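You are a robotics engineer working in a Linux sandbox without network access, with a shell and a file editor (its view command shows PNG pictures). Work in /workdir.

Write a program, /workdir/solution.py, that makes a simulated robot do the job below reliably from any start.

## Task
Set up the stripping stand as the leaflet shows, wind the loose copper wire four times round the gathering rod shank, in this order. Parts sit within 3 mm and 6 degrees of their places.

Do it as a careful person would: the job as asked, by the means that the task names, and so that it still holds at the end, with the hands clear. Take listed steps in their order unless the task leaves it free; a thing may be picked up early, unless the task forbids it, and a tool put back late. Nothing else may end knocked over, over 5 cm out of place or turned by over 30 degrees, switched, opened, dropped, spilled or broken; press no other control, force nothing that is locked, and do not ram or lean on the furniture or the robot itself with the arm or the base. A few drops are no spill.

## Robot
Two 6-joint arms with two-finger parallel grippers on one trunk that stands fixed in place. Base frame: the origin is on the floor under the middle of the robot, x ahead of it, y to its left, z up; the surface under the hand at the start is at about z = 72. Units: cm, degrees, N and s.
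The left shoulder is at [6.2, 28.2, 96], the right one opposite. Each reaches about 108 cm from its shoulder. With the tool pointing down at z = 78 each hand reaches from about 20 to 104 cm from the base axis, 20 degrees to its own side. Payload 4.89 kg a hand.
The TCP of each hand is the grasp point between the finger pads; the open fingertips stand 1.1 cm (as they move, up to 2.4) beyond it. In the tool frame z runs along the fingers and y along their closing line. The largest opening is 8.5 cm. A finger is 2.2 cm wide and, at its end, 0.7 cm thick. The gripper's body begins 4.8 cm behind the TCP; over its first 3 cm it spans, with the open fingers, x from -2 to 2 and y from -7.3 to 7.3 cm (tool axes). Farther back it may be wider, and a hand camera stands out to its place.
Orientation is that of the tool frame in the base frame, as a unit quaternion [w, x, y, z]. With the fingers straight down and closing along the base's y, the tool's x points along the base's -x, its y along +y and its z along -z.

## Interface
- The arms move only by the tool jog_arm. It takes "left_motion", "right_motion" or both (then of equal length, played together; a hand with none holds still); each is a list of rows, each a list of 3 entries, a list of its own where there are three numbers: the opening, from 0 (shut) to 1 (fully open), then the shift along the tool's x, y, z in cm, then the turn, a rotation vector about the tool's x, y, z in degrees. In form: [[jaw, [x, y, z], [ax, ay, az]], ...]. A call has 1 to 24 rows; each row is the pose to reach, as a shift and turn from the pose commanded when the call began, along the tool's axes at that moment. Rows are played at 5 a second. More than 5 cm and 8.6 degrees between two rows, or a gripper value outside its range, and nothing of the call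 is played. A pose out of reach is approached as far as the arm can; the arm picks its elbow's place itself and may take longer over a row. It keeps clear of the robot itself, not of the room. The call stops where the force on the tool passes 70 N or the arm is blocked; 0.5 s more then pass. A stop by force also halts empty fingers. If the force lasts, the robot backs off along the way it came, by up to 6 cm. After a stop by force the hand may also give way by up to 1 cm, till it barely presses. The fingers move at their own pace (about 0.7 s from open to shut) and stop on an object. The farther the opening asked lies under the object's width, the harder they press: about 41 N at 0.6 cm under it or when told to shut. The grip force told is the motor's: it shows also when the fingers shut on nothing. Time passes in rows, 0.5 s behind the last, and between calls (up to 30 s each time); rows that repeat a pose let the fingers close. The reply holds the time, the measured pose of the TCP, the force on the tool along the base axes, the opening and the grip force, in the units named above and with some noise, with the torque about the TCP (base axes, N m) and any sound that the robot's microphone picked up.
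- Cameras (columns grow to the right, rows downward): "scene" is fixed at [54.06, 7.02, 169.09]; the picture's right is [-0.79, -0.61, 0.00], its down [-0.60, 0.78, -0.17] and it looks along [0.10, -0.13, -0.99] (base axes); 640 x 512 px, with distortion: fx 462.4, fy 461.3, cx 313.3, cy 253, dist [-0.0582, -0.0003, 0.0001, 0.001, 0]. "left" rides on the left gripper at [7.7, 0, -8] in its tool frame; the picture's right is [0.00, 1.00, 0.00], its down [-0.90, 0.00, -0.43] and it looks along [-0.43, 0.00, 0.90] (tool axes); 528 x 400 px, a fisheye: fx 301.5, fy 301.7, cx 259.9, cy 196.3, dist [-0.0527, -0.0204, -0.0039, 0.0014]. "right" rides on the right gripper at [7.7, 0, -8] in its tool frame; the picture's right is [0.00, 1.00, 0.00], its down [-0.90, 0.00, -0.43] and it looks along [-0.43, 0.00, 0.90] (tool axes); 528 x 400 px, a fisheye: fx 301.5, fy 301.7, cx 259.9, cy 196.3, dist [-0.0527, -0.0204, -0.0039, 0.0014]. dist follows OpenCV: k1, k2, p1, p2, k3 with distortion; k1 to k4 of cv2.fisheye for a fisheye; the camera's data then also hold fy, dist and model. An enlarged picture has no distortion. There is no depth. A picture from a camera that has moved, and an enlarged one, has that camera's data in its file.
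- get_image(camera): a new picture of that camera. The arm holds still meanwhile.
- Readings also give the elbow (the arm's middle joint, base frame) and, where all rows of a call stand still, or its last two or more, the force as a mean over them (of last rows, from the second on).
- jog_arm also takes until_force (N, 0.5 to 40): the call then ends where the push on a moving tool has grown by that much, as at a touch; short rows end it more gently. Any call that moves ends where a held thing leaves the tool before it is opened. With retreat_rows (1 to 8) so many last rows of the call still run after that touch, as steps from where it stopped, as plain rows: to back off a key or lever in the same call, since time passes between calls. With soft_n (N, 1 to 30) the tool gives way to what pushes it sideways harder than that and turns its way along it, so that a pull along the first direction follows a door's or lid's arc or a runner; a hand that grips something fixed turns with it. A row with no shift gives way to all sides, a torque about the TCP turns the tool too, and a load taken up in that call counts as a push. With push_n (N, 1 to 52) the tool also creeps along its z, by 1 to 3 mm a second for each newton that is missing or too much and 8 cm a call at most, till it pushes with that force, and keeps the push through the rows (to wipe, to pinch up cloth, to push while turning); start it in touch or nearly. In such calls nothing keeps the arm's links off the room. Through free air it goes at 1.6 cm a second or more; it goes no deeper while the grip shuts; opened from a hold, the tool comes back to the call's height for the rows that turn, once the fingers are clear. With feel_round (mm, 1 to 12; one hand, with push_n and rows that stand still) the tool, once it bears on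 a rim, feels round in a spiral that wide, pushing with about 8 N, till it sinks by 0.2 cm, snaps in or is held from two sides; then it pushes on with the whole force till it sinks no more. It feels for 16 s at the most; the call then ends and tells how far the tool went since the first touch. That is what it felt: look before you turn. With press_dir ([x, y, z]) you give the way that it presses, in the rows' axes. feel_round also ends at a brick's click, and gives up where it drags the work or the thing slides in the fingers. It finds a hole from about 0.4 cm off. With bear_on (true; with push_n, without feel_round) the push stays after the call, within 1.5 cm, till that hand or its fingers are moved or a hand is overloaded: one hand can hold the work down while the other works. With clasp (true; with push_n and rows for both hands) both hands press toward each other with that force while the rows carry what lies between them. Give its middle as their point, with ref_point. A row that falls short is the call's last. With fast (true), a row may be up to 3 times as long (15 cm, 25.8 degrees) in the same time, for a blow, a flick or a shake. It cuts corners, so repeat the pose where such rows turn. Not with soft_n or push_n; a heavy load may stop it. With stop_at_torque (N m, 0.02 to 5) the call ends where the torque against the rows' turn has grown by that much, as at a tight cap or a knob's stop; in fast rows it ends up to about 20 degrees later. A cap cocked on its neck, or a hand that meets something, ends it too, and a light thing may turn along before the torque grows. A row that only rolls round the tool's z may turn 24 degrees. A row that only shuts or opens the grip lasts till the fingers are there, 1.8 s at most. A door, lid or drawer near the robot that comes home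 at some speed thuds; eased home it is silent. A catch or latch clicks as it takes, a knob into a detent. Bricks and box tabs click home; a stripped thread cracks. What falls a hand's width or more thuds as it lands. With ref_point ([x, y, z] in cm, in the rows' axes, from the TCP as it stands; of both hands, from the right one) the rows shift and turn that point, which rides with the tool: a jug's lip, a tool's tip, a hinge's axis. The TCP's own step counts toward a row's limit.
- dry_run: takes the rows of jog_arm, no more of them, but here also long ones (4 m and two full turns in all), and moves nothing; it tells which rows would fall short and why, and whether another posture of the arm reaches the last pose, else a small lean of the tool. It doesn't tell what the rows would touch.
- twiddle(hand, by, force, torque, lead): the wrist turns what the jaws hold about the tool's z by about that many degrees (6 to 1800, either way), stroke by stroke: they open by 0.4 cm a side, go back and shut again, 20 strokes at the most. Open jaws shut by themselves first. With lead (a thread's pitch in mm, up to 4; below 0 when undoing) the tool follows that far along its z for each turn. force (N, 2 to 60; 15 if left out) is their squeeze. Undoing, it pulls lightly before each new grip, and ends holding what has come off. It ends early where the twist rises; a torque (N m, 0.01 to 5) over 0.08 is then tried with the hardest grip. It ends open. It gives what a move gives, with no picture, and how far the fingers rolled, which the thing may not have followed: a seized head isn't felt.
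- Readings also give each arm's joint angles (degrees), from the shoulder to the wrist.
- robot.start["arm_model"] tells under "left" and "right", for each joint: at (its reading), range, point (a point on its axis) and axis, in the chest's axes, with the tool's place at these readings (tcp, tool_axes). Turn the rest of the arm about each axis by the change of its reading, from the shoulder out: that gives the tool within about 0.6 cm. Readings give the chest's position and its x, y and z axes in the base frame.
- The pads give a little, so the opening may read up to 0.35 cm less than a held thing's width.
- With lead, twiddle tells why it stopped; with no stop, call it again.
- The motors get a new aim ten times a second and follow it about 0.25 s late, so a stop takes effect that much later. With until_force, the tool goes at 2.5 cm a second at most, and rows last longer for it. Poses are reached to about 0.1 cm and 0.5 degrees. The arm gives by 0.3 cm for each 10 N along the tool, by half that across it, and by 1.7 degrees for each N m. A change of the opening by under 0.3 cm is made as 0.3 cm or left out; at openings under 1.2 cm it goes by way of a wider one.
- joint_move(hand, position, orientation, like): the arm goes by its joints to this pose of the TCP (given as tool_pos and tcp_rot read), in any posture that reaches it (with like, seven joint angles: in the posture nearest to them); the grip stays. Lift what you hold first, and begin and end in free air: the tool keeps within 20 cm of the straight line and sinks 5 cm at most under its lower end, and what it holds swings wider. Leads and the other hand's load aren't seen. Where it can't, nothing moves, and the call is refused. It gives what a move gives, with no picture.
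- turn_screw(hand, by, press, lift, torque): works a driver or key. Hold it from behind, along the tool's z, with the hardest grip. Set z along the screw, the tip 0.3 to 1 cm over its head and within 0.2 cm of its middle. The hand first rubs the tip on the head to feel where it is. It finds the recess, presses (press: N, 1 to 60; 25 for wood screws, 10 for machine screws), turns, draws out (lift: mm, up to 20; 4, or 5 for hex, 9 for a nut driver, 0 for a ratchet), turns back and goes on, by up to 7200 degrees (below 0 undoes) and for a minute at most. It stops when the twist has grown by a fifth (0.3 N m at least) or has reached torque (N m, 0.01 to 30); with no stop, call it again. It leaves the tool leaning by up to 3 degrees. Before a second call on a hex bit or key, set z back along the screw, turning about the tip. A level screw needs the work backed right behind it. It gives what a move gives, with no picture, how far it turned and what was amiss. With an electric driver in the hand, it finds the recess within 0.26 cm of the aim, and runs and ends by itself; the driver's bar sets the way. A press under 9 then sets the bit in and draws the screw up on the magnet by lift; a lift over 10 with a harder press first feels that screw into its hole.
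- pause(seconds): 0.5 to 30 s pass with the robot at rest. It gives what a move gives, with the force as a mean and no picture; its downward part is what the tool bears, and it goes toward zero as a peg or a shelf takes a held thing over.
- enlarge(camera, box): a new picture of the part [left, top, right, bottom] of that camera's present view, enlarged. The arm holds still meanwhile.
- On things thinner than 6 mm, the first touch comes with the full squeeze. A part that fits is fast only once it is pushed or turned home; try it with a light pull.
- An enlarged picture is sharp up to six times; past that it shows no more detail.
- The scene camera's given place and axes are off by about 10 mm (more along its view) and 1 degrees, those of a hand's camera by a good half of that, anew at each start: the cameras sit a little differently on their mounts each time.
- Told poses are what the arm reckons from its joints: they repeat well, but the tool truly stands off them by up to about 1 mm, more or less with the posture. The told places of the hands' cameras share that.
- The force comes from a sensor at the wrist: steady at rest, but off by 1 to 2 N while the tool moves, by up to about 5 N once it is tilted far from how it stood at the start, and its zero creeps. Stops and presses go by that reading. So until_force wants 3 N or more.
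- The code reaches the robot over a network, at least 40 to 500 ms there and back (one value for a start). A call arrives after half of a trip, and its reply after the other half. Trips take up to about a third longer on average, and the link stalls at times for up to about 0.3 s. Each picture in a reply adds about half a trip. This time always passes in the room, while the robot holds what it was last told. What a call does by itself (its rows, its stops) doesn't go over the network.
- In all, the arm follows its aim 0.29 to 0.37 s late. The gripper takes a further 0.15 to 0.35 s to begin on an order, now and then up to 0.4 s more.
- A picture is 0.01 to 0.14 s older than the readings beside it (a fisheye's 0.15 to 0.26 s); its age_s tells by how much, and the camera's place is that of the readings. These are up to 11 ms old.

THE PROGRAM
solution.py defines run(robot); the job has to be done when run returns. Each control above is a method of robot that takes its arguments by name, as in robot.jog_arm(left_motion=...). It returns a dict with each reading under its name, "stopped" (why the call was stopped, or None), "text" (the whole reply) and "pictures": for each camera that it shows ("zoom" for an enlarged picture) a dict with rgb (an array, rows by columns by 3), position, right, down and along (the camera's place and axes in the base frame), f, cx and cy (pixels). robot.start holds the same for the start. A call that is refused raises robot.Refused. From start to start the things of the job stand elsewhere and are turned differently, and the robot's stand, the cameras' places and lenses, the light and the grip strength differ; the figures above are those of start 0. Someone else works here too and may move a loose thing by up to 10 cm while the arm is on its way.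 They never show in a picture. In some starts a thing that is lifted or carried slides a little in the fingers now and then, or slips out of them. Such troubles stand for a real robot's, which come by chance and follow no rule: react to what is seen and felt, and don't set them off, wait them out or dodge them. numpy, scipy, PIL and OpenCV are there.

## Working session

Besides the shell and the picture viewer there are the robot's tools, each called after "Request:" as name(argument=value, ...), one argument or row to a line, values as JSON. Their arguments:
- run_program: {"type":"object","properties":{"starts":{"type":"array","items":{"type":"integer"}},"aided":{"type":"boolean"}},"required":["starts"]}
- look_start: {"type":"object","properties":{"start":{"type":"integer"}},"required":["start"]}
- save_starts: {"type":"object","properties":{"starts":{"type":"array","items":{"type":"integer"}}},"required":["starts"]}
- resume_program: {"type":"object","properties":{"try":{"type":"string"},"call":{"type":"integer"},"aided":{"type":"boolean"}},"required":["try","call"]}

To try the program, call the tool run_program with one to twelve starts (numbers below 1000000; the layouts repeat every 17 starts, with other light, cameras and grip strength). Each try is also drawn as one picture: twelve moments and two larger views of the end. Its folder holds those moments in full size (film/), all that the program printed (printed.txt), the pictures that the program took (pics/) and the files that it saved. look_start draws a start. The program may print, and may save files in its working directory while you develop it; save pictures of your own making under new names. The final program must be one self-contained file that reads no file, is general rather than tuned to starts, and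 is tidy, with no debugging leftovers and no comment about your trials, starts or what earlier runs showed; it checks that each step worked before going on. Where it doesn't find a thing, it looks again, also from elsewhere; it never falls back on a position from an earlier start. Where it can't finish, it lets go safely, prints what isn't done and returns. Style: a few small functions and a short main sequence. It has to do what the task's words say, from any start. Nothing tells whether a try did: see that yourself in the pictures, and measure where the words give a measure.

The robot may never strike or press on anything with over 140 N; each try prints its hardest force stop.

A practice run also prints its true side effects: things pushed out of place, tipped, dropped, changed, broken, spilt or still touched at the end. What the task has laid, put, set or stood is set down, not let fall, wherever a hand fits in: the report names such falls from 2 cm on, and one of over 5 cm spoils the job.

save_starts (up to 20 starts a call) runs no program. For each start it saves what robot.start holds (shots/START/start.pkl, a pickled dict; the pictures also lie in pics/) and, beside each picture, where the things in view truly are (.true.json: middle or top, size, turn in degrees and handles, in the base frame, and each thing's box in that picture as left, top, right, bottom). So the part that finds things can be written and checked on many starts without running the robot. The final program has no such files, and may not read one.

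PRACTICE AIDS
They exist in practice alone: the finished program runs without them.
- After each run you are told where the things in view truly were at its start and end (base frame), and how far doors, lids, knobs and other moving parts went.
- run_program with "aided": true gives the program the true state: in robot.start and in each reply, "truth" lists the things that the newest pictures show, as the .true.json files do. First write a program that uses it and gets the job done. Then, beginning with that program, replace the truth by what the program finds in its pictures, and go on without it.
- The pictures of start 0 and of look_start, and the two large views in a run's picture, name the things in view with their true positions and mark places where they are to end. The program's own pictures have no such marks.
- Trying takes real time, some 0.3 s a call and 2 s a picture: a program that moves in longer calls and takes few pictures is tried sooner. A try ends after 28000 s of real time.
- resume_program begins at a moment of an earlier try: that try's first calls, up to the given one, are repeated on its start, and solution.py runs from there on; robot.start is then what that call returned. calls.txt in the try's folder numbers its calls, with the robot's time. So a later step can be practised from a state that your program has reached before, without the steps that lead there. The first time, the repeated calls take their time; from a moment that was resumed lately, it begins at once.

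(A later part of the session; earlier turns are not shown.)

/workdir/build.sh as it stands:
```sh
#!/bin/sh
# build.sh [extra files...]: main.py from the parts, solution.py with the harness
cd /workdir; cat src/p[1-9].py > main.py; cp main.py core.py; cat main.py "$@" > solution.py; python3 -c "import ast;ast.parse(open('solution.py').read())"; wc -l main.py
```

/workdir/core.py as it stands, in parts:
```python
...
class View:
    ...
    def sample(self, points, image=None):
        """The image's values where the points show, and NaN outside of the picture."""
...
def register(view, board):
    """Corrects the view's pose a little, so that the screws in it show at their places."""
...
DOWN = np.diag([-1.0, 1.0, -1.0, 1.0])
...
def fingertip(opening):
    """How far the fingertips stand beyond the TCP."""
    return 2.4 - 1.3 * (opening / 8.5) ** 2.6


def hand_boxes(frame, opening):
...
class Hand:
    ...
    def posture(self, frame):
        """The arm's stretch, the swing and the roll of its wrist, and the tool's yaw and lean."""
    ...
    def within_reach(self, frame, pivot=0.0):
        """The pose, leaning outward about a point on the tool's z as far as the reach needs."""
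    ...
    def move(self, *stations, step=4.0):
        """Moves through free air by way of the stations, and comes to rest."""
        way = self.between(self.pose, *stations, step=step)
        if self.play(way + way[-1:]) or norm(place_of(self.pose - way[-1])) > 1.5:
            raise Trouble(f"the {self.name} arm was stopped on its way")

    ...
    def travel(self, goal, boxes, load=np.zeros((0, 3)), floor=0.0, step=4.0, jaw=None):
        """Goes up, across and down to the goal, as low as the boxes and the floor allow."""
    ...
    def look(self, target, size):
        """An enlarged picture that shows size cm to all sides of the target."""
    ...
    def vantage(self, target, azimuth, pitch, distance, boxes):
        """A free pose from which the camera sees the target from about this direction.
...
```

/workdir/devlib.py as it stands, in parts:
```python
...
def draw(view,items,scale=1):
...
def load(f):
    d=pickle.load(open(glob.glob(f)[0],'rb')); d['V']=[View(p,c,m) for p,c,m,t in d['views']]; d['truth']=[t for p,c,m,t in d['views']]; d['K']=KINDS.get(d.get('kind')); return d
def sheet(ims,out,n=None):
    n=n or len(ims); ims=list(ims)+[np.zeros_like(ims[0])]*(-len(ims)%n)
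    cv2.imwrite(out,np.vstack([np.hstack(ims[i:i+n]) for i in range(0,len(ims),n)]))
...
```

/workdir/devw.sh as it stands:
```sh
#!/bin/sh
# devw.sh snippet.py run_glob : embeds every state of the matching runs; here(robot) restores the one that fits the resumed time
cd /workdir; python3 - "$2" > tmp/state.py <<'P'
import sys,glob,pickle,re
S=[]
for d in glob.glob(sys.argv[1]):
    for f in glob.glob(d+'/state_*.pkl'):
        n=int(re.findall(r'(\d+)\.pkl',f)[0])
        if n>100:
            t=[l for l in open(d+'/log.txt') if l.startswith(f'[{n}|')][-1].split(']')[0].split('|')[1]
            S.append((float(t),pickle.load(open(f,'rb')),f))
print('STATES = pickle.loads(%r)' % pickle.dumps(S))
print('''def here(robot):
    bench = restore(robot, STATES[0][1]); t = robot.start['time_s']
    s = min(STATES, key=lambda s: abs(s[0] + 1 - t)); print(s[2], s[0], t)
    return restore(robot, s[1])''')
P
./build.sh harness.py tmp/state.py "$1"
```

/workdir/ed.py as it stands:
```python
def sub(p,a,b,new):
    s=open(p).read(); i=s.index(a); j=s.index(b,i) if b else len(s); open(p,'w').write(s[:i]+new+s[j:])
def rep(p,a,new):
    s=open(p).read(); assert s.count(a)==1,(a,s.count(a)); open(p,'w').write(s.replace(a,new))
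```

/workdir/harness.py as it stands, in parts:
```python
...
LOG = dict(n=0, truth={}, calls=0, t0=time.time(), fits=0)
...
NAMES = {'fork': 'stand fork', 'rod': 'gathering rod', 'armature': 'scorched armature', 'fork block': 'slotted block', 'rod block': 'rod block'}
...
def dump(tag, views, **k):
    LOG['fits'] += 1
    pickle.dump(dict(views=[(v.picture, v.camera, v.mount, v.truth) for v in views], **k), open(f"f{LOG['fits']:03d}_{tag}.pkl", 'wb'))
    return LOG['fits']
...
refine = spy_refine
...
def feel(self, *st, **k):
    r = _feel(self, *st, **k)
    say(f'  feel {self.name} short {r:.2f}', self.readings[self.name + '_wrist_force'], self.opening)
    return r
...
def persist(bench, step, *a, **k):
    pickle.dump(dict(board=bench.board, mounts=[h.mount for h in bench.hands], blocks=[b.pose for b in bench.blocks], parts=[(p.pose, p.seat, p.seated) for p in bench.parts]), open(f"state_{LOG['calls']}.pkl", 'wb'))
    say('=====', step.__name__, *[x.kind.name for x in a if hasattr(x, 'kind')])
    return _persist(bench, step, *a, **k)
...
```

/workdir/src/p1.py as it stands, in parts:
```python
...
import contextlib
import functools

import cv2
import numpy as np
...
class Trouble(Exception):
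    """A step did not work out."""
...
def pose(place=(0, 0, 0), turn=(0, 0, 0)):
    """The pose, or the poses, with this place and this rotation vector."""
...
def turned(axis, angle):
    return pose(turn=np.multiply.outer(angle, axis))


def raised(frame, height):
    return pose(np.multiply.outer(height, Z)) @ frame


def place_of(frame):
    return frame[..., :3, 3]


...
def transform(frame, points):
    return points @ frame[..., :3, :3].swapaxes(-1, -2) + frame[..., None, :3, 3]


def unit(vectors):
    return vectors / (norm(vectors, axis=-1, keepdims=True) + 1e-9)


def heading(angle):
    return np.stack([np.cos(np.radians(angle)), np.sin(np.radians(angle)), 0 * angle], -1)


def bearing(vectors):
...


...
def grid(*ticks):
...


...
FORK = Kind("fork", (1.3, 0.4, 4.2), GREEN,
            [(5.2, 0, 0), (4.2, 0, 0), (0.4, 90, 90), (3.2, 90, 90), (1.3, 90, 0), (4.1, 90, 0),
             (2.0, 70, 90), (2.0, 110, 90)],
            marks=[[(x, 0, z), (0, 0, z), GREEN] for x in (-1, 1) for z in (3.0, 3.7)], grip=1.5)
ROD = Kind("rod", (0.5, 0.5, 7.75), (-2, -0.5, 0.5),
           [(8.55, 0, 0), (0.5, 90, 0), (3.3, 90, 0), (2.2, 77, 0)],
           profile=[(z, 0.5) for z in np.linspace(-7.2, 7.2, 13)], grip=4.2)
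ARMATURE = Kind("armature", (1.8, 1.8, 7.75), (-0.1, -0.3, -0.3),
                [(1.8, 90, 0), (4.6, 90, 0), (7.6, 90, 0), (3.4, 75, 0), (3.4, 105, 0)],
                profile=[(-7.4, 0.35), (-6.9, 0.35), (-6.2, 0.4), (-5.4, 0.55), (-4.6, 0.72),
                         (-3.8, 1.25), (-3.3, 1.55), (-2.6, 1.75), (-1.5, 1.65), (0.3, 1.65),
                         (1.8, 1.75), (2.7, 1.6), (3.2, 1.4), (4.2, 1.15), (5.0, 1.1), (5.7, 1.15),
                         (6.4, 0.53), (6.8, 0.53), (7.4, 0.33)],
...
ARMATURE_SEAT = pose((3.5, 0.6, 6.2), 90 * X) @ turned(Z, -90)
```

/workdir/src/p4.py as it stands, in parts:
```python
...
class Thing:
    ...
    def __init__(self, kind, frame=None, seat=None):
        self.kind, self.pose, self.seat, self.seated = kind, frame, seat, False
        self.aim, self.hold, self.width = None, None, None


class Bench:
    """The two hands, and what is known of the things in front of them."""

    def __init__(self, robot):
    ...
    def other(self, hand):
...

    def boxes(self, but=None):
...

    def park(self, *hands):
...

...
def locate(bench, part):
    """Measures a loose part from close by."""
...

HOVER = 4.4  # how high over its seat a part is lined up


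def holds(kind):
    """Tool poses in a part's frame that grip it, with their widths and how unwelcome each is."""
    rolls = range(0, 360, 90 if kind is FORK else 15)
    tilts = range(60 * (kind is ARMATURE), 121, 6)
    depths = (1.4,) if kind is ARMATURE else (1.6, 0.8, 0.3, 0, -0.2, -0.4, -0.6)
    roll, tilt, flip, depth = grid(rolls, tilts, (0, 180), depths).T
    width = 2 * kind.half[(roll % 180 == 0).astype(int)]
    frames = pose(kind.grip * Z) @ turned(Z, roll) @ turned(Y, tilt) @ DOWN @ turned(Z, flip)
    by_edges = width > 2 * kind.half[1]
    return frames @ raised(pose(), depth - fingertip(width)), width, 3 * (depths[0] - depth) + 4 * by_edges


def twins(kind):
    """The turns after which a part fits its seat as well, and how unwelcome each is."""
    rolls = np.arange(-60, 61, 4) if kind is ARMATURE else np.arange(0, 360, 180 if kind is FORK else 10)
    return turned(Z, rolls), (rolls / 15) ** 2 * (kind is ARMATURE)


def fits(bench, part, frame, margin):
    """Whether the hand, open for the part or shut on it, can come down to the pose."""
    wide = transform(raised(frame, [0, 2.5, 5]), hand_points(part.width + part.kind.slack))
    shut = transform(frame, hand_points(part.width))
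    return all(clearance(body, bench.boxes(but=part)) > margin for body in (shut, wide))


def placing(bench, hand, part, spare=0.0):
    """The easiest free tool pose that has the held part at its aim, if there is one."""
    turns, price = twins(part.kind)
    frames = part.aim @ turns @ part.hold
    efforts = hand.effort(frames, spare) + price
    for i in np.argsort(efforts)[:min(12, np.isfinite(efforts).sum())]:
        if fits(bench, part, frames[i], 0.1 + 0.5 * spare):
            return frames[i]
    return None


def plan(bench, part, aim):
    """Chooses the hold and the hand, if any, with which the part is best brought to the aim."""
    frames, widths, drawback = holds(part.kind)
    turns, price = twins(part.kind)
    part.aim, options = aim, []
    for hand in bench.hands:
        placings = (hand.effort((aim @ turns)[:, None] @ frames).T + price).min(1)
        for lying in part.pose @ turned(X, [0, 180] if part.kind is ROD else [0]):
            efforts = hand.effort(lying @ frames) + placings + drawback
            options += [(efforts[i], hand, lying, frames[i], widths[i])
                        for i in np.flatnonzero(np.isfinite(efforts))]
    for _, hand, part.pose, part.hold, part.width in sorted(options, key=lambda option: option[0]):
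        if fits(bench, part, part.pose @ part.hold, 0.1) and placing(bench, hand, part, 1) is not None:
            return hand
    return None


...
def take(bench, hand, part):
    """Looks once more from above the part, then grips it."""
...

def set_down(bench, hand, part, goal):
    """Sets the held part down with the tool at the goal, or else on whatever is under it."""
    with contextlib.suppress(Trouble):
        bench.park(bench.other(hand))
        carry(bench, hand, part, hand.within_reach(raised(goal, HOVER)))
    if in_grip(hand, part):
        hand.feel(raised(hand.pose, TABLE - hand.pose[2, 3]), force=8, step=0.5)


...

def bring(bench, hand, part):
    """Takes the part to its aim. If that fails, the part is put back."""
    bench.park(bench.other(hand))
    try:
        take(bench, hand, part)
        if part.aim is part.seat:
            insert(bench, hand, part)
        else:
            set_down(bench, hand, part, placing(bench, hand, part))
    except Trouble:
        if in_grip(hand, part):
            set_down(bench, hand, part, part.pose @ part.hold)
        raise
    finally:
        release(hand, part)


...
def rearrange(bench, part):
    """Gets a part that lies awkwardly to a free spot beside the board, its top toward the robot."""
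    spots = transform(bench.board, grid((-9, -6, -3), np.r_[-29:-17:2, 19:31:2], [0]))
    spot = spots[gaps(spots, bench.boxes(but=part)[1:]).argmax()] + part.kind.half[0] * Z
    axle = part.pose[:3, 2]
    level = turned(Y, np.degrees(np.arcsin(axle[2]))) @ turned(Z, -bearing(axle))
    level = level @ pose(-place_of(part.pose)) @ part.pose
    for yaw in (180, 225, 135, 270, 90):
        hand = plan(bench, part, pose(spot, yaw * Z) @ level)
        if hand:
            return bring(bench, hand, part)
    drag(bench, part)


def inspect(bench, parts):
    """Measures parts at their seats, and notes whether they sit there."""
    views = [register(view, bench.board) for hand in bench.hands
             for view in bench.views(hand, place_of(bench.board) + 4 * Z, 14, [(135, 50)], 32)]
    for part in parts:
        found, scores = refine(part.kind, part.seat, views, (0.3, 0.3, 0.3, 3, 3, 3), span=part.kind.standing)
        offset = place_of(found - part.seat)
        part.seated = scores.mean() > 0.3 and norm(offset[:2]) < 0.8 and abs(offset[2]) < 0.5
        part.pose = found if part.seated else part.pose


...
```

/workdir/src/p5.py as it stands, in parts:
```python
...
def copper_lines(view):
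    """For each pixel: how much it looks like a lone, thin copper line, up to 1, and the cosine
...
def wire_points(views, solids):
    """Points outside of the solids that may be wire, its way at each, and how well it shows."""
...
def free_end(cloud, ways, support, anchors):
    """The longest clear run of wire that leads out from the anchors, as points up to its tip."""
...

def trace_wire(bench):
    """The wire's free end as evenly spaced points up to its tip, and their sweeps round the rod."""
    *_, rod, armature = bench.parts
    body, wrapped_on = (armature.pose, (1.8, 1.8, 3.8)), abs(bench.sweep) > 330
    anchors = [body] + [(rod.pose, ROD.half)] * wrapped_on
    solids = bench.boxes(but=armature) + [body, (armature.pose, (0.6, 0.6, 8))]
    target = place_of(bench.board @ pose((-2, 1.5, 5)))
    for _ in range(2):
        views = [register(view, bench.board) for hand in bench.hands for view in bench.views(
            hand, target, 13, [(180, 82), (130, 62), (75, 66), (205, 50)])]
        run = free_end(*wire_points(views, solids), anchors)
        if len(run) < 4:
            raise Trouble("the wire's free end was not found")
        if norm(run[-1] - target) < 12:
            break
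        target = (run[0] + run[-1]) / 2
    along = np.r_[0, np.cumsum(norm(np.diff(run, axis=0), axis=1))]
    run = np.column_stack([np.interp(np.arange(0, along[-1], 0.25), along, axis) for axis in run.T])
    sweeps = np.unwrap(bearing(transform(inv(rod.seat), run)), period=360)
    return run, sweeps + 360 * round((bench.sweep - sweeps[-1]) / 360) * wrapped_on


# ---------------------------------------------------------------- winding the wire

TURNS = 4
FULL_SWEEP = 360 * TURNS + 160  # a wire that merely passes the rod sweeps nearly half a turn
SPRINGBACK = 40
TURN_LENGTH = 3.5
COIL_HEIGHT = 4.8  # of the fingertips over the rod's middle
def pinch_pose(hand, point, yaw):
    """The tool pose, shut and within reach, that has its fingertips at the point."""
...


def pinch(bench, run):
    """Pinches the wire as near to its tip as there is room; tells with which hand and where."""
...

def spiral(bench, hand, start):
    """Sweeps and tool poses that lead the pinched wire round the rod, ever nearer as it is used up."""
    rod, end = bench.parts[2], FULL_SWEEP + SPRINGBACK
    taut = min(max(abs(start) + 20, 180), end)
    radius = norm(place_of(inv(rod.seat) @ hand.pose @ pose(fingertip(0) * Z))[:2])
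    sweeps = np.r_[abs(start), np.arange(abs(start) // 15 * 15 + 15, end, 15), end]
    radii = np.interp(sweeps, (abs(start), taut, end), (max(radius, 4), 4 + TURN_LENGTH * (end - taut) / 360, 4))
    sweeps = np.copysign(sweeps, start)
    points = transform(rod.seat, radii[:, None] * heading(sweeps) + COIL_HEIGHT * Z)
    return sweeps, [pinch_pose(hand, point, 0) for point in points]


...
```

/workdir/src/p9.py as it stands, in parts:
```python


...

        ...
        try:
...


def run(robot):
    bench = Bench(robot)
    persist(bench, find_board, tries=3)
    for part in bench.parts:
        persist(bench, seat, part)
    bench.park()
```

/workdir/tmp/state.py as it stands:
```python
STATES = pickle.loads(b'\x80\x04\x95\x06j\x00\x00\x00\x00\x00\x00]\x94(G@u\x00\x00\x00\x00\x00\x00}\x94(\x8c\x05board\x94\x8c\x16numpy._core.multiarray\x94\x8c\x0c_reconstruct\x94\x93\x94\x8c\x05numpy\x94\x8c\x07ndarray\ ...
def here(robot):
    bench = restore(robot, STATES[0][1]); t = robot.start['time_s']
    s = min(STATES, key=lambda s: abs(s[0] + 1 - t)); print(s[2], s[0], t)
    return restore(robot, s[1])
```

```bash
cd /workdir; python3 - <<'E'
from ed import *
# --- p4
rep('src/p4.py','''        self.aim, self.hold, self.width = None, None, None
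''','''        self.aim, self.hold, self.width = None, None, None

    @property
    def offset(self):
        return norm(place_of(self.pose - self.seat)[:2])
''')
sub('src/p4.py','def holds(kind):','def twins','''def holds(part):
    """Tool poses in a part's frame that grip it, with their widths and how unwelcome each is."""
    kind = part.kind
    rolls = range(0, 360, 90 if kind is FORK else 15)
    tilts = range(60 * (kind is ARMATURE), 121, 6)
    depths = (1.4,) if kind is ARMATURE else (1.6, 0.8, 0.3, 0, -0.2, -0.4, -0.6)
    roll, tilt, flip, depth = grid(rolls, tilts, (0, 180), depths).T
    width = 2 * kind.half[(roll % 180 == 0).astype(int)]
    grip = kind.half[2] if kind is ROD and part.seated else kind.grip  # over the coil
    frames = pose(grip * Z) @ turned(Z, roll) @ turned(Y, tilt) @ DOWN @ turned(Z, flip)
    by_edges = width > 2 * kind.half[1]
    return frames @ raised(pose(), depth - fingertip(width)), width, 3 * (depths[0] - depth) + 4 * by_edges


''')
rep('src/p4.py','holds(part.kind)','holds(part)')
rep('src/p4.py','''def set_down(bench, hand, part, goal):
    """Sets the held part down with the tool at the goal, or else on whatever is under it."""
''','''def reseat(bench, hand, part):
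    """Lifts a seated part a little, so that the forks stand up again, and sets it back true.

    The armature is rolled on a bit, or else its wire would pull the rod over.
    """
    slack = part.seat @ turned(Z, -12 * (part.kind is ARMATURE and bench.sweep != 0)) @ inv(part.seat)
    goal = slack @ placing(bench, hand, part)
    hand.move(raised(hand.pose, 0.8), pose(0.1 * bench.board[:3, 1]) @ raised(goal, 0.8), step=0.3)
    hand.feel(raised(goal, 0.3), raised(goal, -0.5))


def set_down(bench, hand, part, goal=None):
    """Sets the held part down at its aim or with the tool at the goal, else on what is under it."""
    goal = placing(bench, hand, part) if goal is None else goal
''')
sub('src/p4.py','def bring(','    except Trouble:','''def bring(bench, hand, part, deliver):
    """Takes the part and delivers it to its aim. If that fails, the part is put back."""
    bench.park(bench.other(hand))
    try:
        take(bench, hand, part)
        deliver(bench, hand, part)
''')
rep('src/p4.py','return bring(bench, hand, part)','return bring(bench, hand, part, set_down)')
sub('src/p4.py','def inspect(',None,'''def inspect(bench, parts, directions, middle=(-2, 1.5, 5)):
    """Measures parts at their seats, and notes whether they sit there; gives back the views."""
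    views = [register(view, bench.board) for hand in bench.hands
             for view in bench.views(hand, place_of(bench.board @ pose(middle)), 13, directions)]
    for part in parts:
        found, scores = refine(part.kind, part.seat, views, (0.3, 0.3, 0.3, 3, 3, 3), span=part.kind.standing)
        offset = place_of(found - part.seat)
        part.seated = scores.mean() > 0.3 and norm(offset[:2]) < 0.8 and abs(offset[2]) < 0.5
        part.pose = found if part.seated else part.pose
    return views


def seat(bench, part):
    """Takes a part from wherever it is and sets it into its seat."""
    locate(bench, part)
    hand = plan(bench, part, part.seat)
    if hand is None:
        rearrange(bench, part)
        raise Trouble(f"the {part.kind.name} lay awkwardly and had to be moved first")
    bring(bench, hand, part, insert)
    part.pose = part.seat
    inspect(bench, [part], [(135, 50)])
    if not part.seated:
        raise Trouble(f"the {part.kind.name} does not sit in its seat")


def true_up(bench):
    """Looks at the stand from all round and corrects what has crept; gives back the last views."""
    *forks, rod, armature = bench.parts
    for _ in range(4):
        views = inspect(bench, bench.parts, ALL_ROUND)
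        if not all(part.seated for part in bench.parts):
            raise Trouble("a part has left its seat")
        crept = [part for part in (armature, *forks, rod) if part.offset > CREEP]
        if not crept:
            break
        part = rod if crept[0] is rod else armature
        hand = plan(bench, part, part.seat)
        if hand is None:
            raise Trouble(f"there is no room to take the {part.kind.name}")
        bring(bench, hand, part, reseat)
    return views
''')
rep('src/p4.py','HOVER = 4.4  # how high over its seat a part is lined up\n','''HOVER = 4.4  # how high over its seat a part is lined up
CREEP = 0.22  # how far off its seat a part may be left
ALL_ROUND = [(180, 82), (130, 62), (75, 66), (205, 50)]
''')
# --- p5
sub('src/p5.py','def trace_wire','# ---------------------------------------------------------------- winding','''def trace_wire(bench, views):
    """The wire's free end as evenly spaced points up to its tip, and their sweeps round the rod."""
    *_, rod, armature = bench.parts
    body, begun = (armature.pose, (1.8, 1.8, 3.8)), bench.sweep != 0
    solids = bench.boxes(but=armature) + [body, (armature.pose, (0.6, 0.6, 8))]
    run = free_end(*wire_points(views, solids), [body] + [(rod.pose, ROD.half - 0.4)] * begun)
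    if len(run) < 4:
        raise Trouble("the wire's free end was not found")
    along = np.r_[0, np.cumsum(norm(np.diff(run, axis=0), axis=1))]
    run = np.column_stack([np.interp(np.arange(0, along[-1], 0.25), along, axis) for axis in run.T])
    sweeps = np.unwrap(bearing(transform(inv(rod.seat), run)), period=360)
    return run, sweeps + 360 * round((bench.sweep - sweeps[-1]) / 360) * begun


def holds_wire(bench, hand):
    """Whether the hand's camera sees the wire run from the fingertips toward the rod."""
    tip = place_of(hand.pose @ pose(fingertip(0) * Z))
    toward = (place_of(bench.parts[2].seat) - tip) * (1, 1, 0)
    view = hand.look(tip + 2.5 * unit(toward), 5)
    return wire_score(view, tip, toward) > 0.5


def wire_score(view, tip, toward):
    near, far = grid(*[np.arange(-2.5, 1, 0.07)] * 2).T
    near, far = tip + 1.5 * unit(toward) + np.outer(near, Z), tip + min(norm(toward) - 1, 4) * unit(toward) + np.outer(far, Z)
    strength = np.nan_to_num(view.sample(np.linspace(near, far, 20), copper_lines(view))[..., 0])
    return np.quantile(strength, 0.3, 0).max()


''')
sub('src/p5.py','def spiral',None,'''def spiral(bench, hand, start, stop):
    """Sweeps and tool poses that lead the pinched wire round the rod, ever nearer as it is used up."""
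    rod, end = bench.parts[2], FULL_SWEEP + SPRINGBACK
    taut = min(max(abs(start) + 20, 180), end)
    radius = norm(place_of(inv(rod.seat) @ hand.pose @ pose(fingertip(0) * Z))[:2])
    sweeps = np.r_[abs(start), np.arange(abs(start) // 15 * 15 + 15, stop, 15), stop]
    radii = np.interp(sweeps, (abs(start), taut, end), (max(radius, 4), 4 + TURN_LENGTH * (end - taut) / 360, 4))
    sweeps = np.copysign(sweeps, start)
    points = transform(rod.seat, radii[:, None] * heading(sweeps) + COIL_HEIGHT * Z)
    return sweeps, [pinch_pose(hand, point, 0) for point in points]


def lead_round(bench, hand, start, stop):
    """Leads the pinched wire round the rod, and looks at each half turn that it is still held."""
    sweeps, frames = spiral(bench, hand, start, stop)
    looks = np.flatnonzero((sweeps % 180 == 90) & (abs(sweeps) > max(abs(start) + 45, 180)))
    hand.move(hand.within_reach(raised(hand.pose, frames[0][2, 3] - hand.pose[2, 3])), step=1.5)
    for first, last in itertools.pairwise(sorted({0, *looks, len(sweeps) - 1})):
        bench.sweep = (sweeps[first] + sweeps[last]) / 2 - np.copysign(SPRINGBACK, start) * (first > 0)
        hand.move(*frames[first:last + 1], step=2.2)
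        if last in looks and not holds_wire(bench, hand):
            raise Trouble("the wire is not in the fingers")


def wind(bench):
    """Winds the wire. Drawing it off makes the parts creep, so the last turn is left till they
    are true again."""
    for _ in range(4):
        run, sweeps = trace_wire(bench, true_up(bench))
        if abs(sweeps[-1]) > FULL_SWEEP - 70:
            return
        stop = FULL_SWEEP + SPRINGBACK if abs(sweeps[-1]) > PAUSE - 180 else PAUSE
        hand, i = pinch(bench, run)
        try:
            lead_round(bench, hand, sweeps[i], stop)
        finally:
            hand.grip(2.0)
            hand.move(hand.within_reach(raised(hand.pose, 7)), step=2)
    raise Trouble("the wire did not stay on the rod")
''')
rep('src/p5.py','SPRINGBACK = 40\n','PAUSE = 360 * (TURNS - 1) + 135\nSPRINGBACK = 40\n')
rep('src/p1.py','import functools\n','import functools\nimport itertools\n')
rep('src/p9.py','''    bench.park()''','''    persist(bench, wind)
    bench.park()''')
E
./build.sh harness.py; cat > th2.py <<'E'
from devlib import *
import sys
print(ARMATURE_SEAT[:3,:3].round(2))
for f in sorted(glob.glob(sys.argv[1]+'/*held.pkl')):
    d=load(f); v=d['V'][0]; tip=d['tip']; toward=(place_of(d['rod'])-tip)*(1,1,0)
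    print(d['sweep'], [round(float(wire_score(v,tip+dz*Z,toward)),2) for dz in (0,-4,-7,3)])
E
python3 th2.py runs/027_start17
```

```text
1052 main.py
[[ 0.  1.  0.]
 [-0.  0. -1.]
 [-1.  0.  0.]]
-450.0 [0.83, 0.01, 0.01, 0.01]
-630.0 [0.74, 0.01, 0.01, 0.03]
-810.0 [0.71, 0.01, 0.01, 0.01]
-990.0 [0.6, 0.02, 0.01, 0.01]
-1170.0 [0.67, 0.01, 0.02, 0.09]
-1350.0 [0.62, 0.01, 0.03, 0.25]
-1530.0 [0.59, 0.0, 0.02, 0.27]
-1640.0 [0.01, 0.39, 0.29, 0.03]
```

```bash
cd /workdir && python3 - <<'E'
from ed import *
sub('src/p4.py','def twins(kind):','def fits','''def twins(part):
    """The turns after which a part fits its aim as well, and how unwelcome each is."""
    rolls = {FORK: [0, 180], ROD: range(0, 360, 10), ARMATURE: range(-60, 61, 4)}[part.kind]
    rolls = np.array([0] if part.seated else rolls)
    return turned(Z, rolls), (rolls / 15) ** 2 * (part.kind is ARMATURE)


''')
s=open('src/p4.py').read().replace('twins(part.kind)','twins(part)'); open('src/p4.py','w').write(s)
sub('src/p4.py','def reseat(','def set_down','''def reseat(bench, hand, part):
    """Lifts a seated part a little, so that the forks stand up again, and sets it back true."""
    goal = placing(bench, hand, part)
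    hand.move(raised(hand.pose, 0.8), raised(goal, 0.8), step=0.3)
    hand.feel(raised(goal, -0.5))


''')
rep('src/p4.py','''        part = rod if crept[0] is rod else armature
        hand = plan(bench, part, part.seat)
''','''        part, slack = (rod, 0) if crept[0] is rod else (armature, SLACK_ROLL)
        hand = plan(bench, part, part.seat @ turned(Z, slack))
''')
rep('src/p4.py','ALL_ROUND = ','SLACK_ROLL = -12  # of the armature, so that its wire does not pull the rod over\nALL_ROUND = ')
sub('src/p5.py','    return wire_score(view','# ---------------------------------------------------------------- winding','''    ends = tip + np.outer((1.5, min(norm(toward) - 1, 4)), unit(toward))
    ends = ends + grid(*[np.arange(-2.5, 1, 0.07)] * 2)[..., None] * Z
    strength = np.nan_to_num(view.sample(np.linspace(ends[:, 0], ends[:, 1], 20), copper_lines(view)))
    return np.quantile(strength[..., 0], 0.3, 0).max() > 0.4


''')
E
cat >> harness.py <<'E'
_say = say
def say(*a):
    s = ' '.join(map(str, a))
    (LOG.get('f') or LOG.setdefault('f', open('log.txt', 'w'))).write(f"[{LOG['calls']}|{LOG['readings']['time_s']:.0f}] {s}\n"); LOG['f'].flush()
    if LOG.get('loud') or s.startswith(('end', '*')) or s.startswith('   !') and 'it sank' not in s: _say(s[:200])
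def true_offsets(bench, views):
    t = [x for v in views[::-1] for x in v.truth or []]
    out = []
    for p in bench.parts:
        c = [np.array(x['centre']) - place_of(p.seat) for x in t if x['name'] == NAMES[p.kind.name]]
        out.append(min(c, key=norm)[:2].round(2).tolist() if c else None)
    return out
_inspect = inspect
def inspect(bench, parts, directions, **k):
    global refine
    if len(parts) > 1: refine = _refine
    V = _inspect(bench, parts, directions, **k)
    refine = spy_refine
    if len(parts) > 1:
        pickle.dump(dict(board=bench.board, mounts=[h.mount for h in bench.hands], blocks=[b.pose for b in bench.blocks], parts=[(p.pose, p.seat, p.seated) for p in bench.parts], sweep=bench.sweep), open(f"state_{LOG['calls']}.pkl", 'wb'))
        say('* seen', [place_of(p.pose - p.seat)[:2].round(2).tolist() for p in parts], 'true', true_offsets(bench, V) if V[0].truth else '')
    return V
_trace = trace_wire
def trace_wire(bench, views):
    n = dump('wire', views, board=bench.board, parts=[p.pose for p in bench.parts], seats=[p.seat for p in bench.parts], sweep=bench.sweep)
    run, sweeps = _trace(bench, views)
    say(f'* trace{n} len {len(run) / 4} sweep {sweeps[0]:.0f}..{sweeps[-1]:.0f} tip', transform(inv(bench.parts[2].seat), run[-1:])[0].round(1))
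    return run, sweeps
_pinch = pinch
def pinch(bench, run):
    hand, i = _pinch(bench, run); p = hand.posture(hand.pose)
    say(f'  pinch {hand.name} {(len(run) - i) / 4} from tip, yaw {p[3]:.0f} lean {p[4].round()}')
    return hand, i
_holds_wire = holds_wire
def holds_wire(bench, hand):
    look = hand.look; V = []
    hand.look = lambda *a: V.append(look(*a)) or V[-1]
    ok = _holds_wire(bench, hand); del hand.look
    tip = place_of(hand.pose @ pose(2.4 * Z))
    dump('held', V, tip=tip, rod=bench.parts[2].seat, sweep=bench.sweep, tool=hand.pose)
    say('  held', ok, round(bench.sweep), np.round(tip - place_of(bench.parts[2].seat), 1), hand.posture(hand.pose)[4].round(), hand.readings[hand.name + '_wrist_force'])
    return ok
def closeups(bench):
    rod = place_of(bench.parts[2].seat)
    dump('coil', [v for hand in bench.hands for v in bench.views(hand, rod + 2 * Z, 4.5, [(100, 35), (160, 35)], 22)])
_restore = restore
def restore(robot, state):
    bench = _restore(robot, state); bench.sweep = state.get('sweep', 0.0); return bench
E
cat > tmp/snip.py <<'E'
def _run(robot):
    bench = here(robot)
    persist(bench, wind, tries=3)
    closeups(bench)
    bench.park()
E
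./devw.sh tmp/snip.py 'runs/026_*'
```

```text
1046 main.py
```

Request:
resume_program(
  try="runs/026_start28",
  call=128,
  aided=true,
)

```text
start 28: the program ran to its end; ended at 575 s after 94 calls; force stops 0; side effects: none; picture: runs/029_start28/film.png
truly, at the start (base frame, cm): stand fork middle [75.4, -22.7, 77.2], turned -101.0 degrees; stand fork middle [74.5, -27.6, 77.2], turned -101.0 degrees; gathering rod middle [95.1, 20.4, 80.5], turned -88.0 degrees; scorched armature middle [74.5, 11.9, 73.8], turned 48.0 degrees; loose copper wire middle [72.4, 10.3, 73.6]; gathering rod shank top [95.1, 20.4, 80.5], turned -88.0 degrees; slotted block middle [75.0, -25.2, 73.1], turned -101.0 degrees; rod block middle [95.1, 20.4, 73.4], turned -88.0 degrees
truly, at the end (base frame, cm): stand fork middle [87.3, 0.8, 77.0], turned -90.0 degrees; stand fork middle [87.3, -10.9, 77.0], turned -90.0 degrees; gathering rod middle [78.8, -4.0, 80.5], turned -104.0 degrees; scorched armature middle [87.2, -4.6, 79.6], turned -91.0 degrees; loose copper wire middle [82.7, -2.7, 78.0]; gathering rod shank top [78.8, -4.0, 80.5], turned 88.0 degrees; slotted block middle [75.2, -25.4, 73.1], turned -105.0 degrees; rod block middle [95.1, 20.4, 73.4], turned -88.0 degrees
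runs/026_start28/state_128.pkl 328.0 329.4
[22|380] * seen [[0.11, -0.02], [0.08, -0.04], [0.01, 0.02], [-0.04, 0.02]] true [[0.07, 0.01], [0.1, 0.01], [0.08, 0.04], [-0.02, -0.04]]
[22|380] * trace1 len 18.0 sweep 24..52 tip [ 9.  11.6 -1.5]
Trouble: the wire is not in the fingers.
[62|492] * seen [[0.08, 0.01], [0.11, -0.06], [0.01, 0.04], [0.01, 0.27]] true [[0.07, 0.01], [0.1, 0.01], [0.08, 0.04], [0.08, 0.26]]
[94|574] * seen [[0.07, -0.02], [0.12, -0.02], [0.01, 0.03], [-0.12, -0.07]] true [[0.07, 0.01], [0.1, 0.01], [0.08, 0.04], [-0.02, -0.14]]
ersist
    return _persist(bench, step, *a, **k)
  File "solution.py", line 1034, in persist
    return step(bench, *arguments)
  File "solution.py", line 1013, in wind
    run, sweeps = trace_wire(bench, true_up(bench))
                  ~~~~~~~~~~^^^^^^^^^^^^^^^^^^^^^^^
  File "solution.py", line 1158, in trace_wire
    run, sweeps = _trace(bench, views)
                  ~~~~~~^^^^^^^^^^^^^^
  File "solution.py", line 930, in trace_wire
    run = free_end(*wire_points(views, solids), [body] + [(rod.pose, ROD.half - 0.4)] * begun)
                                                         ~~~~~~~~~~~~~~~~~~~~~~~~~~~~~^~~~~~~
TypeError: can't multiply sequence by non-int of type 'numpy.bool'

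[94|574] end real 459s pictures 30
```

```bash
cd /workdir; grep -v "search\|\* seen" runs/029_start28/log.txt | cut -c1-150 | head -30; python3 - <<'E'
from devlib import *
ims=[]
for f in sorted(glob.glob('runs/029_start28/*held.pkl')): ims+=[draw(load(f)['V'][0],[])]
d=load(sorted(glob.glob('runs/029_start28/*wire.pkl'))[-1]); ims+=[draw(d['V'][i],[]) for i in (0,1,5,7)]
sheet([cv2.resize(i,(440,440),interpolation=cv2.INTER_AREA) for i in ims],'tmp/a.png',4)
E
```

```text
[2|331] ===== wind
[22|380] * trace1 len 18.0 sweep 24..52 tip [ 9.  11.6 -1.5]
[25|401]   feel left short 0.05 [0.0, 0.2, -0.6] 2.05
[26|402]   pinch left 1.25 from tip, yaw -8 lean [ 0. -0.  0.]
[30|414]   held False 162 [ -0.  -17.3   4.8] [ -9. -10.   0.] [-0.4, -0.1, -1.2]
[62|492] plan right w 3.6 pick yaw 89 lean [30. -0.  0.] place yaw 87 lean [30. 11. -0.] 0.0s
[65|502]   fit3 armature [0.58] moved [ 0.05 -0.05 -0.01] [0.  0.2 0.4] err [-0.02 -0.03  0.02] true yaw -90.0 tilt 144
[67|508]   feel right short 0.05 [-1.5, -1.1, 0.6] 5.62
[70|514]   feel right short 0.58 [-1.6, -1.5, -2.4] 3.57
[94|574] end real 459s pictures 30
```

View /workdir/tmp/a.png

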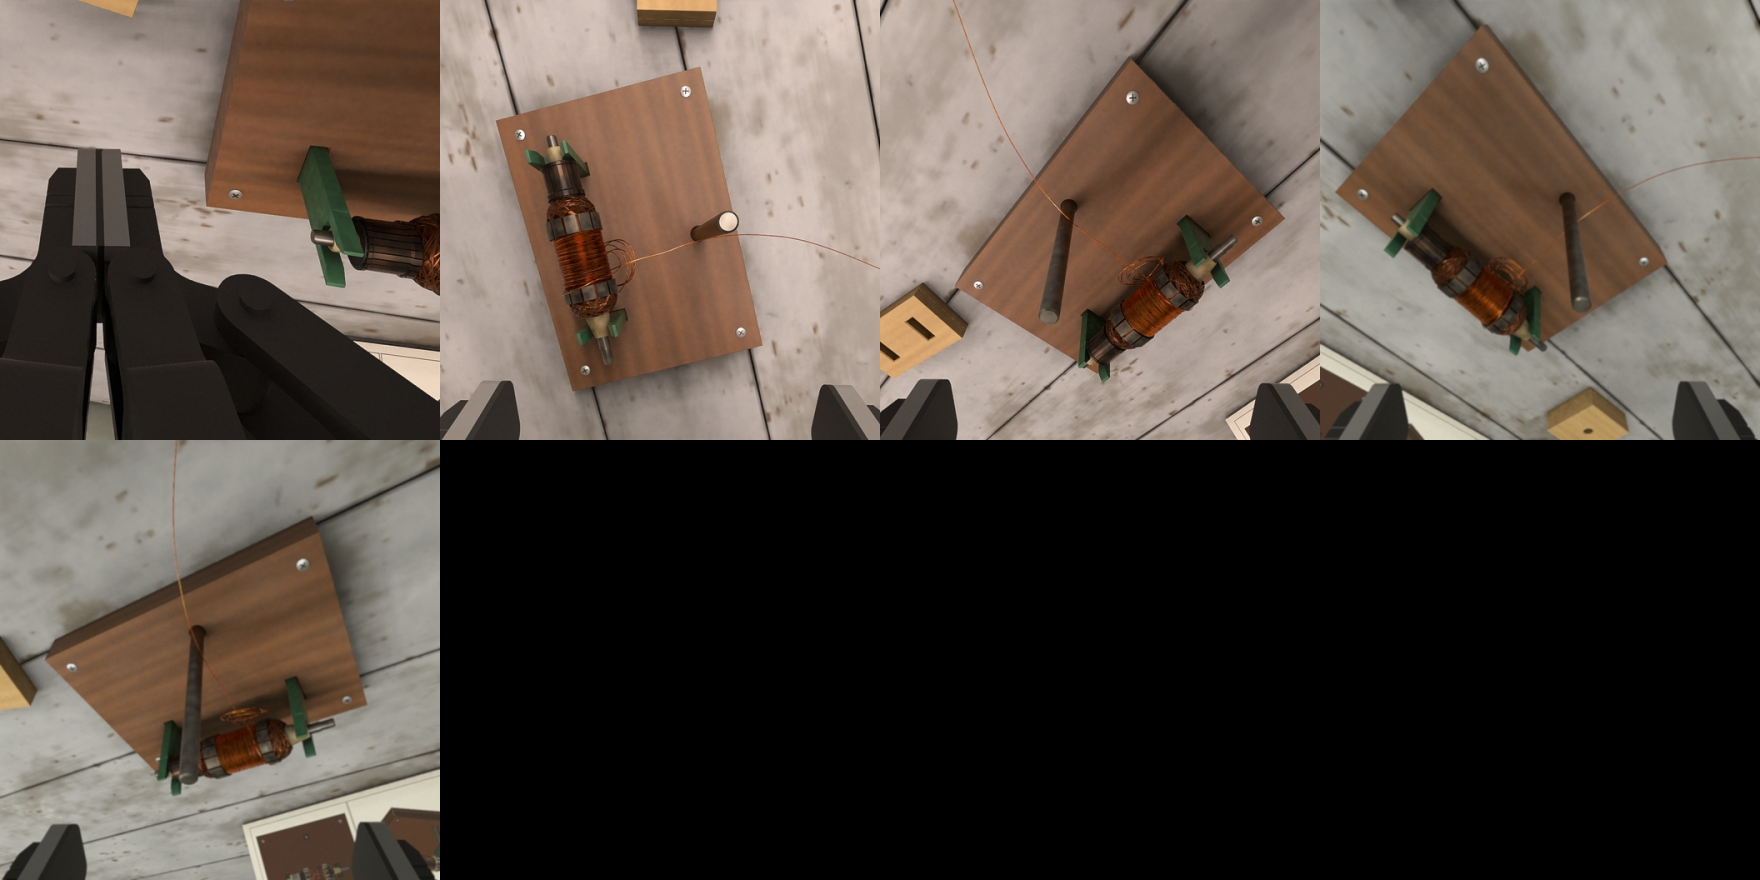

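```bash
cd /workdir; sed -i 's/body, begun = (armature.pose, (1.8, 1.8, 3.8)), bench.sweep != 0/body, begun = (armature.pose, (1.8, 1.8, 3.8)), bool(bench.sweep)/' src/p5.py; sed -n '150,160p' runs/029_start28/calls.txt | tr '\n' ';'; cat > tmp/snip.py <<'E'
def _run(robot):
    bench = here(robot); LOG['loud'] = True
    hand, eye = bench.hands; arm = place_of(bench.parts[3].seat)
    hand.jaw = 0
    eye.travel(eye.vantage(arm - 2 * X, -110, 35, 24, bench.boxes() + hand_boxes(hand.pose, 2)), bench.boxes(), jaw=8.5)
    sweeps, frames = spiral(bench, hand, 55., 1200)
    V = [eye.look(arm - X, 4.5)]
    hand.move(hand.within_reach(raised(hand.pose, frames[0][2, 3] - hand.pose[2, 3])), step=1.5)
    for s, f in zip(sweeps, frames):
        if s > 200: break
        hand.move(f, step=2.2)
        V.append(eye.look(arm - X, 4.5))
        w = [x for x in V[-1].truth if 'armature' in x['name']]
        say(s, (place_of(hand.pose @ pose(2.4 * Z)) - place_of(bench.parts[2].seat)).round(1), hand.readings['left_wrist_force'], hand.opening, w and (w[0]['centre'], w[0]['tilt']))
    dump('coil', V)
E
cat runs/029_start28/calls.txt | sed -n '153,157p' >/dev/null; python3 - <<'E'
import re
s=open('/workdir/tmp/snip.py').read().replace("bench = here(robot)","bench = restore(robot, [s for s in STATES if '28/state_128' in s[2]][0][1])")
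open('/workdir/tmp/snip.py','w').write(s)
E
./devw.sh tmp/snip.py 'runs/026_*'
```

```text
150 380.6 s enlarge;151 391.6 s jog_arm;152 397.1 s jog_arm;153 400.8 s jog_arm;154 402.3 s jog_arm;155 404.4 s jog_arm;156 409.7 s jog_arm;157 414.0 s jog_arm;158 414.2 s enlarge;159 416.4 s jog_arm;160 418.3 s jog_arm;1046 main.py
```

Request:
resume_program(
  try="runs/029_start28",
  call=154,
  aided=true,
)

```text
start 28: the program ran to its end; ended at 432 s after 26 calls; force stops 0; side effects: none; picture: runs/030_start28/film.png
truly, at the start (base frame, cm): stand fork middle [75.4, -22.7, 77.2], turned -101.0 degrees; stand fork middle [74.5, -27.6, 77.2], turned -101.0 degrees; gathering rod middle [95.1, 20.4, 80.5], turned -88.0 degrees; scorched armature middle [74.5, 11.9, 73.8], turned 48.0 degrees; loose copper wire middle [72.4, 10.3, 73.6]; gathering rod shank top [95.1, 20.4, 80.5], turned -88.0 degrees; slotted block middle [75.0, -25.2, 73.1], turned -101.0 degrees; rod block middle [95.1, 20.4, 73.4], turned -88.0 degrees
truly, at the end (base frame, cm): stand fork middle [87.3, 0.8, 77.0], turned -90.0 degrees; stand fork middle [87.3, -11.0, 77.0], turned -90.0 degrees; gathering rod middle [78.8, -4.0, 80.5], turned -104.0 degrees; scorched armature middle [87.4, -4.2, 79.7], turned -90.0 degrees; loose copper wire middle [82.8, -2.5, 80.7]; gathering rod shank top [78.8, -4.0, 80.5], turned 90.0 degrees; slotted block middle [75.2, -25.4, 73.1], turned -105.0 degrees; rod block middle [95.1, 20.4, 73.4], turned -88.0 degrees; leaflet middle [117.9, 8.0, 85.3], turned -86.0 degrees
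[6|412] 55.0 [ 8.2 11.7  4.8] [0.4, -0.2, -0.6] 0.0 ([87.2, -4.5, 79.6], 1)
[8|414] 60.0 [ 7.2 12.5  4.8] [0.0, -0.2, -1.0] 0.0 ([87.2, -4.5, 79.6], 1)
[10|416] 75.0 [ 3.8 14.4  4.8] [-0.1, 0.2, -0.5] 0.0 ([87.4, -4.5, 79.6], 25)
[12|418] 90.0 [ 0.1 15.3  4.8] [0.9, -0.3, -0.8] 0.0 ([87.4, -4.5, 79.6], 25)
[14|420] 105.0 [-4.1 15.2  4.7] [0.4, -1.0, -1.2] 0.0 ([87.2, -4.2, 79.7], 78)
[16|422] 120.0 [-8.1 14.2  4.8] [1.5, -0.7, -1.2] 0.0 ([87.0, -3.9, 79.7], 116)
[18|423] 135.0 [-11.7  11.8   4.7] [5.7, -2.9, -2.2] 0.0 ([86.9, -3.8, 79.7], 124)
[20|425] 150.0 [-14.6   8.7   4.8] [16.9, -5.1, -5.3] 0.0 ([86.9, -3.8, 79.7], 124)
[22|427] 165.0 [-17.6   4.7   4.8] [-0.4, -0.1, -0.8] 0.0 ([87.4, -4.2, 79.7], 144)
[24|429] 180.0 [-18.2   0.    4.9] [-0.4, -0.3, -0.8] 0.0 ([87.4, -4.2, 79.7], 144)
[26|432] 195.0 [-17.5  -4.6   4.7] [-0.1, 0.3, -0.6] 0.0 ([87.4, -4.2, 79.7], 144)
[26|432] end real 110s pictures 12
```

```bash
cd /workdir && python3 - <<'E'
from devlib import *
d=load('runs/030_start28/*coil.pkl')
sheet([draw(d['V'][i],[])[::-1,::-1] for i in (0,4,5,6,7,8,9,11)],'tmp/a.png',4)
E
```

```text
(no output)
```

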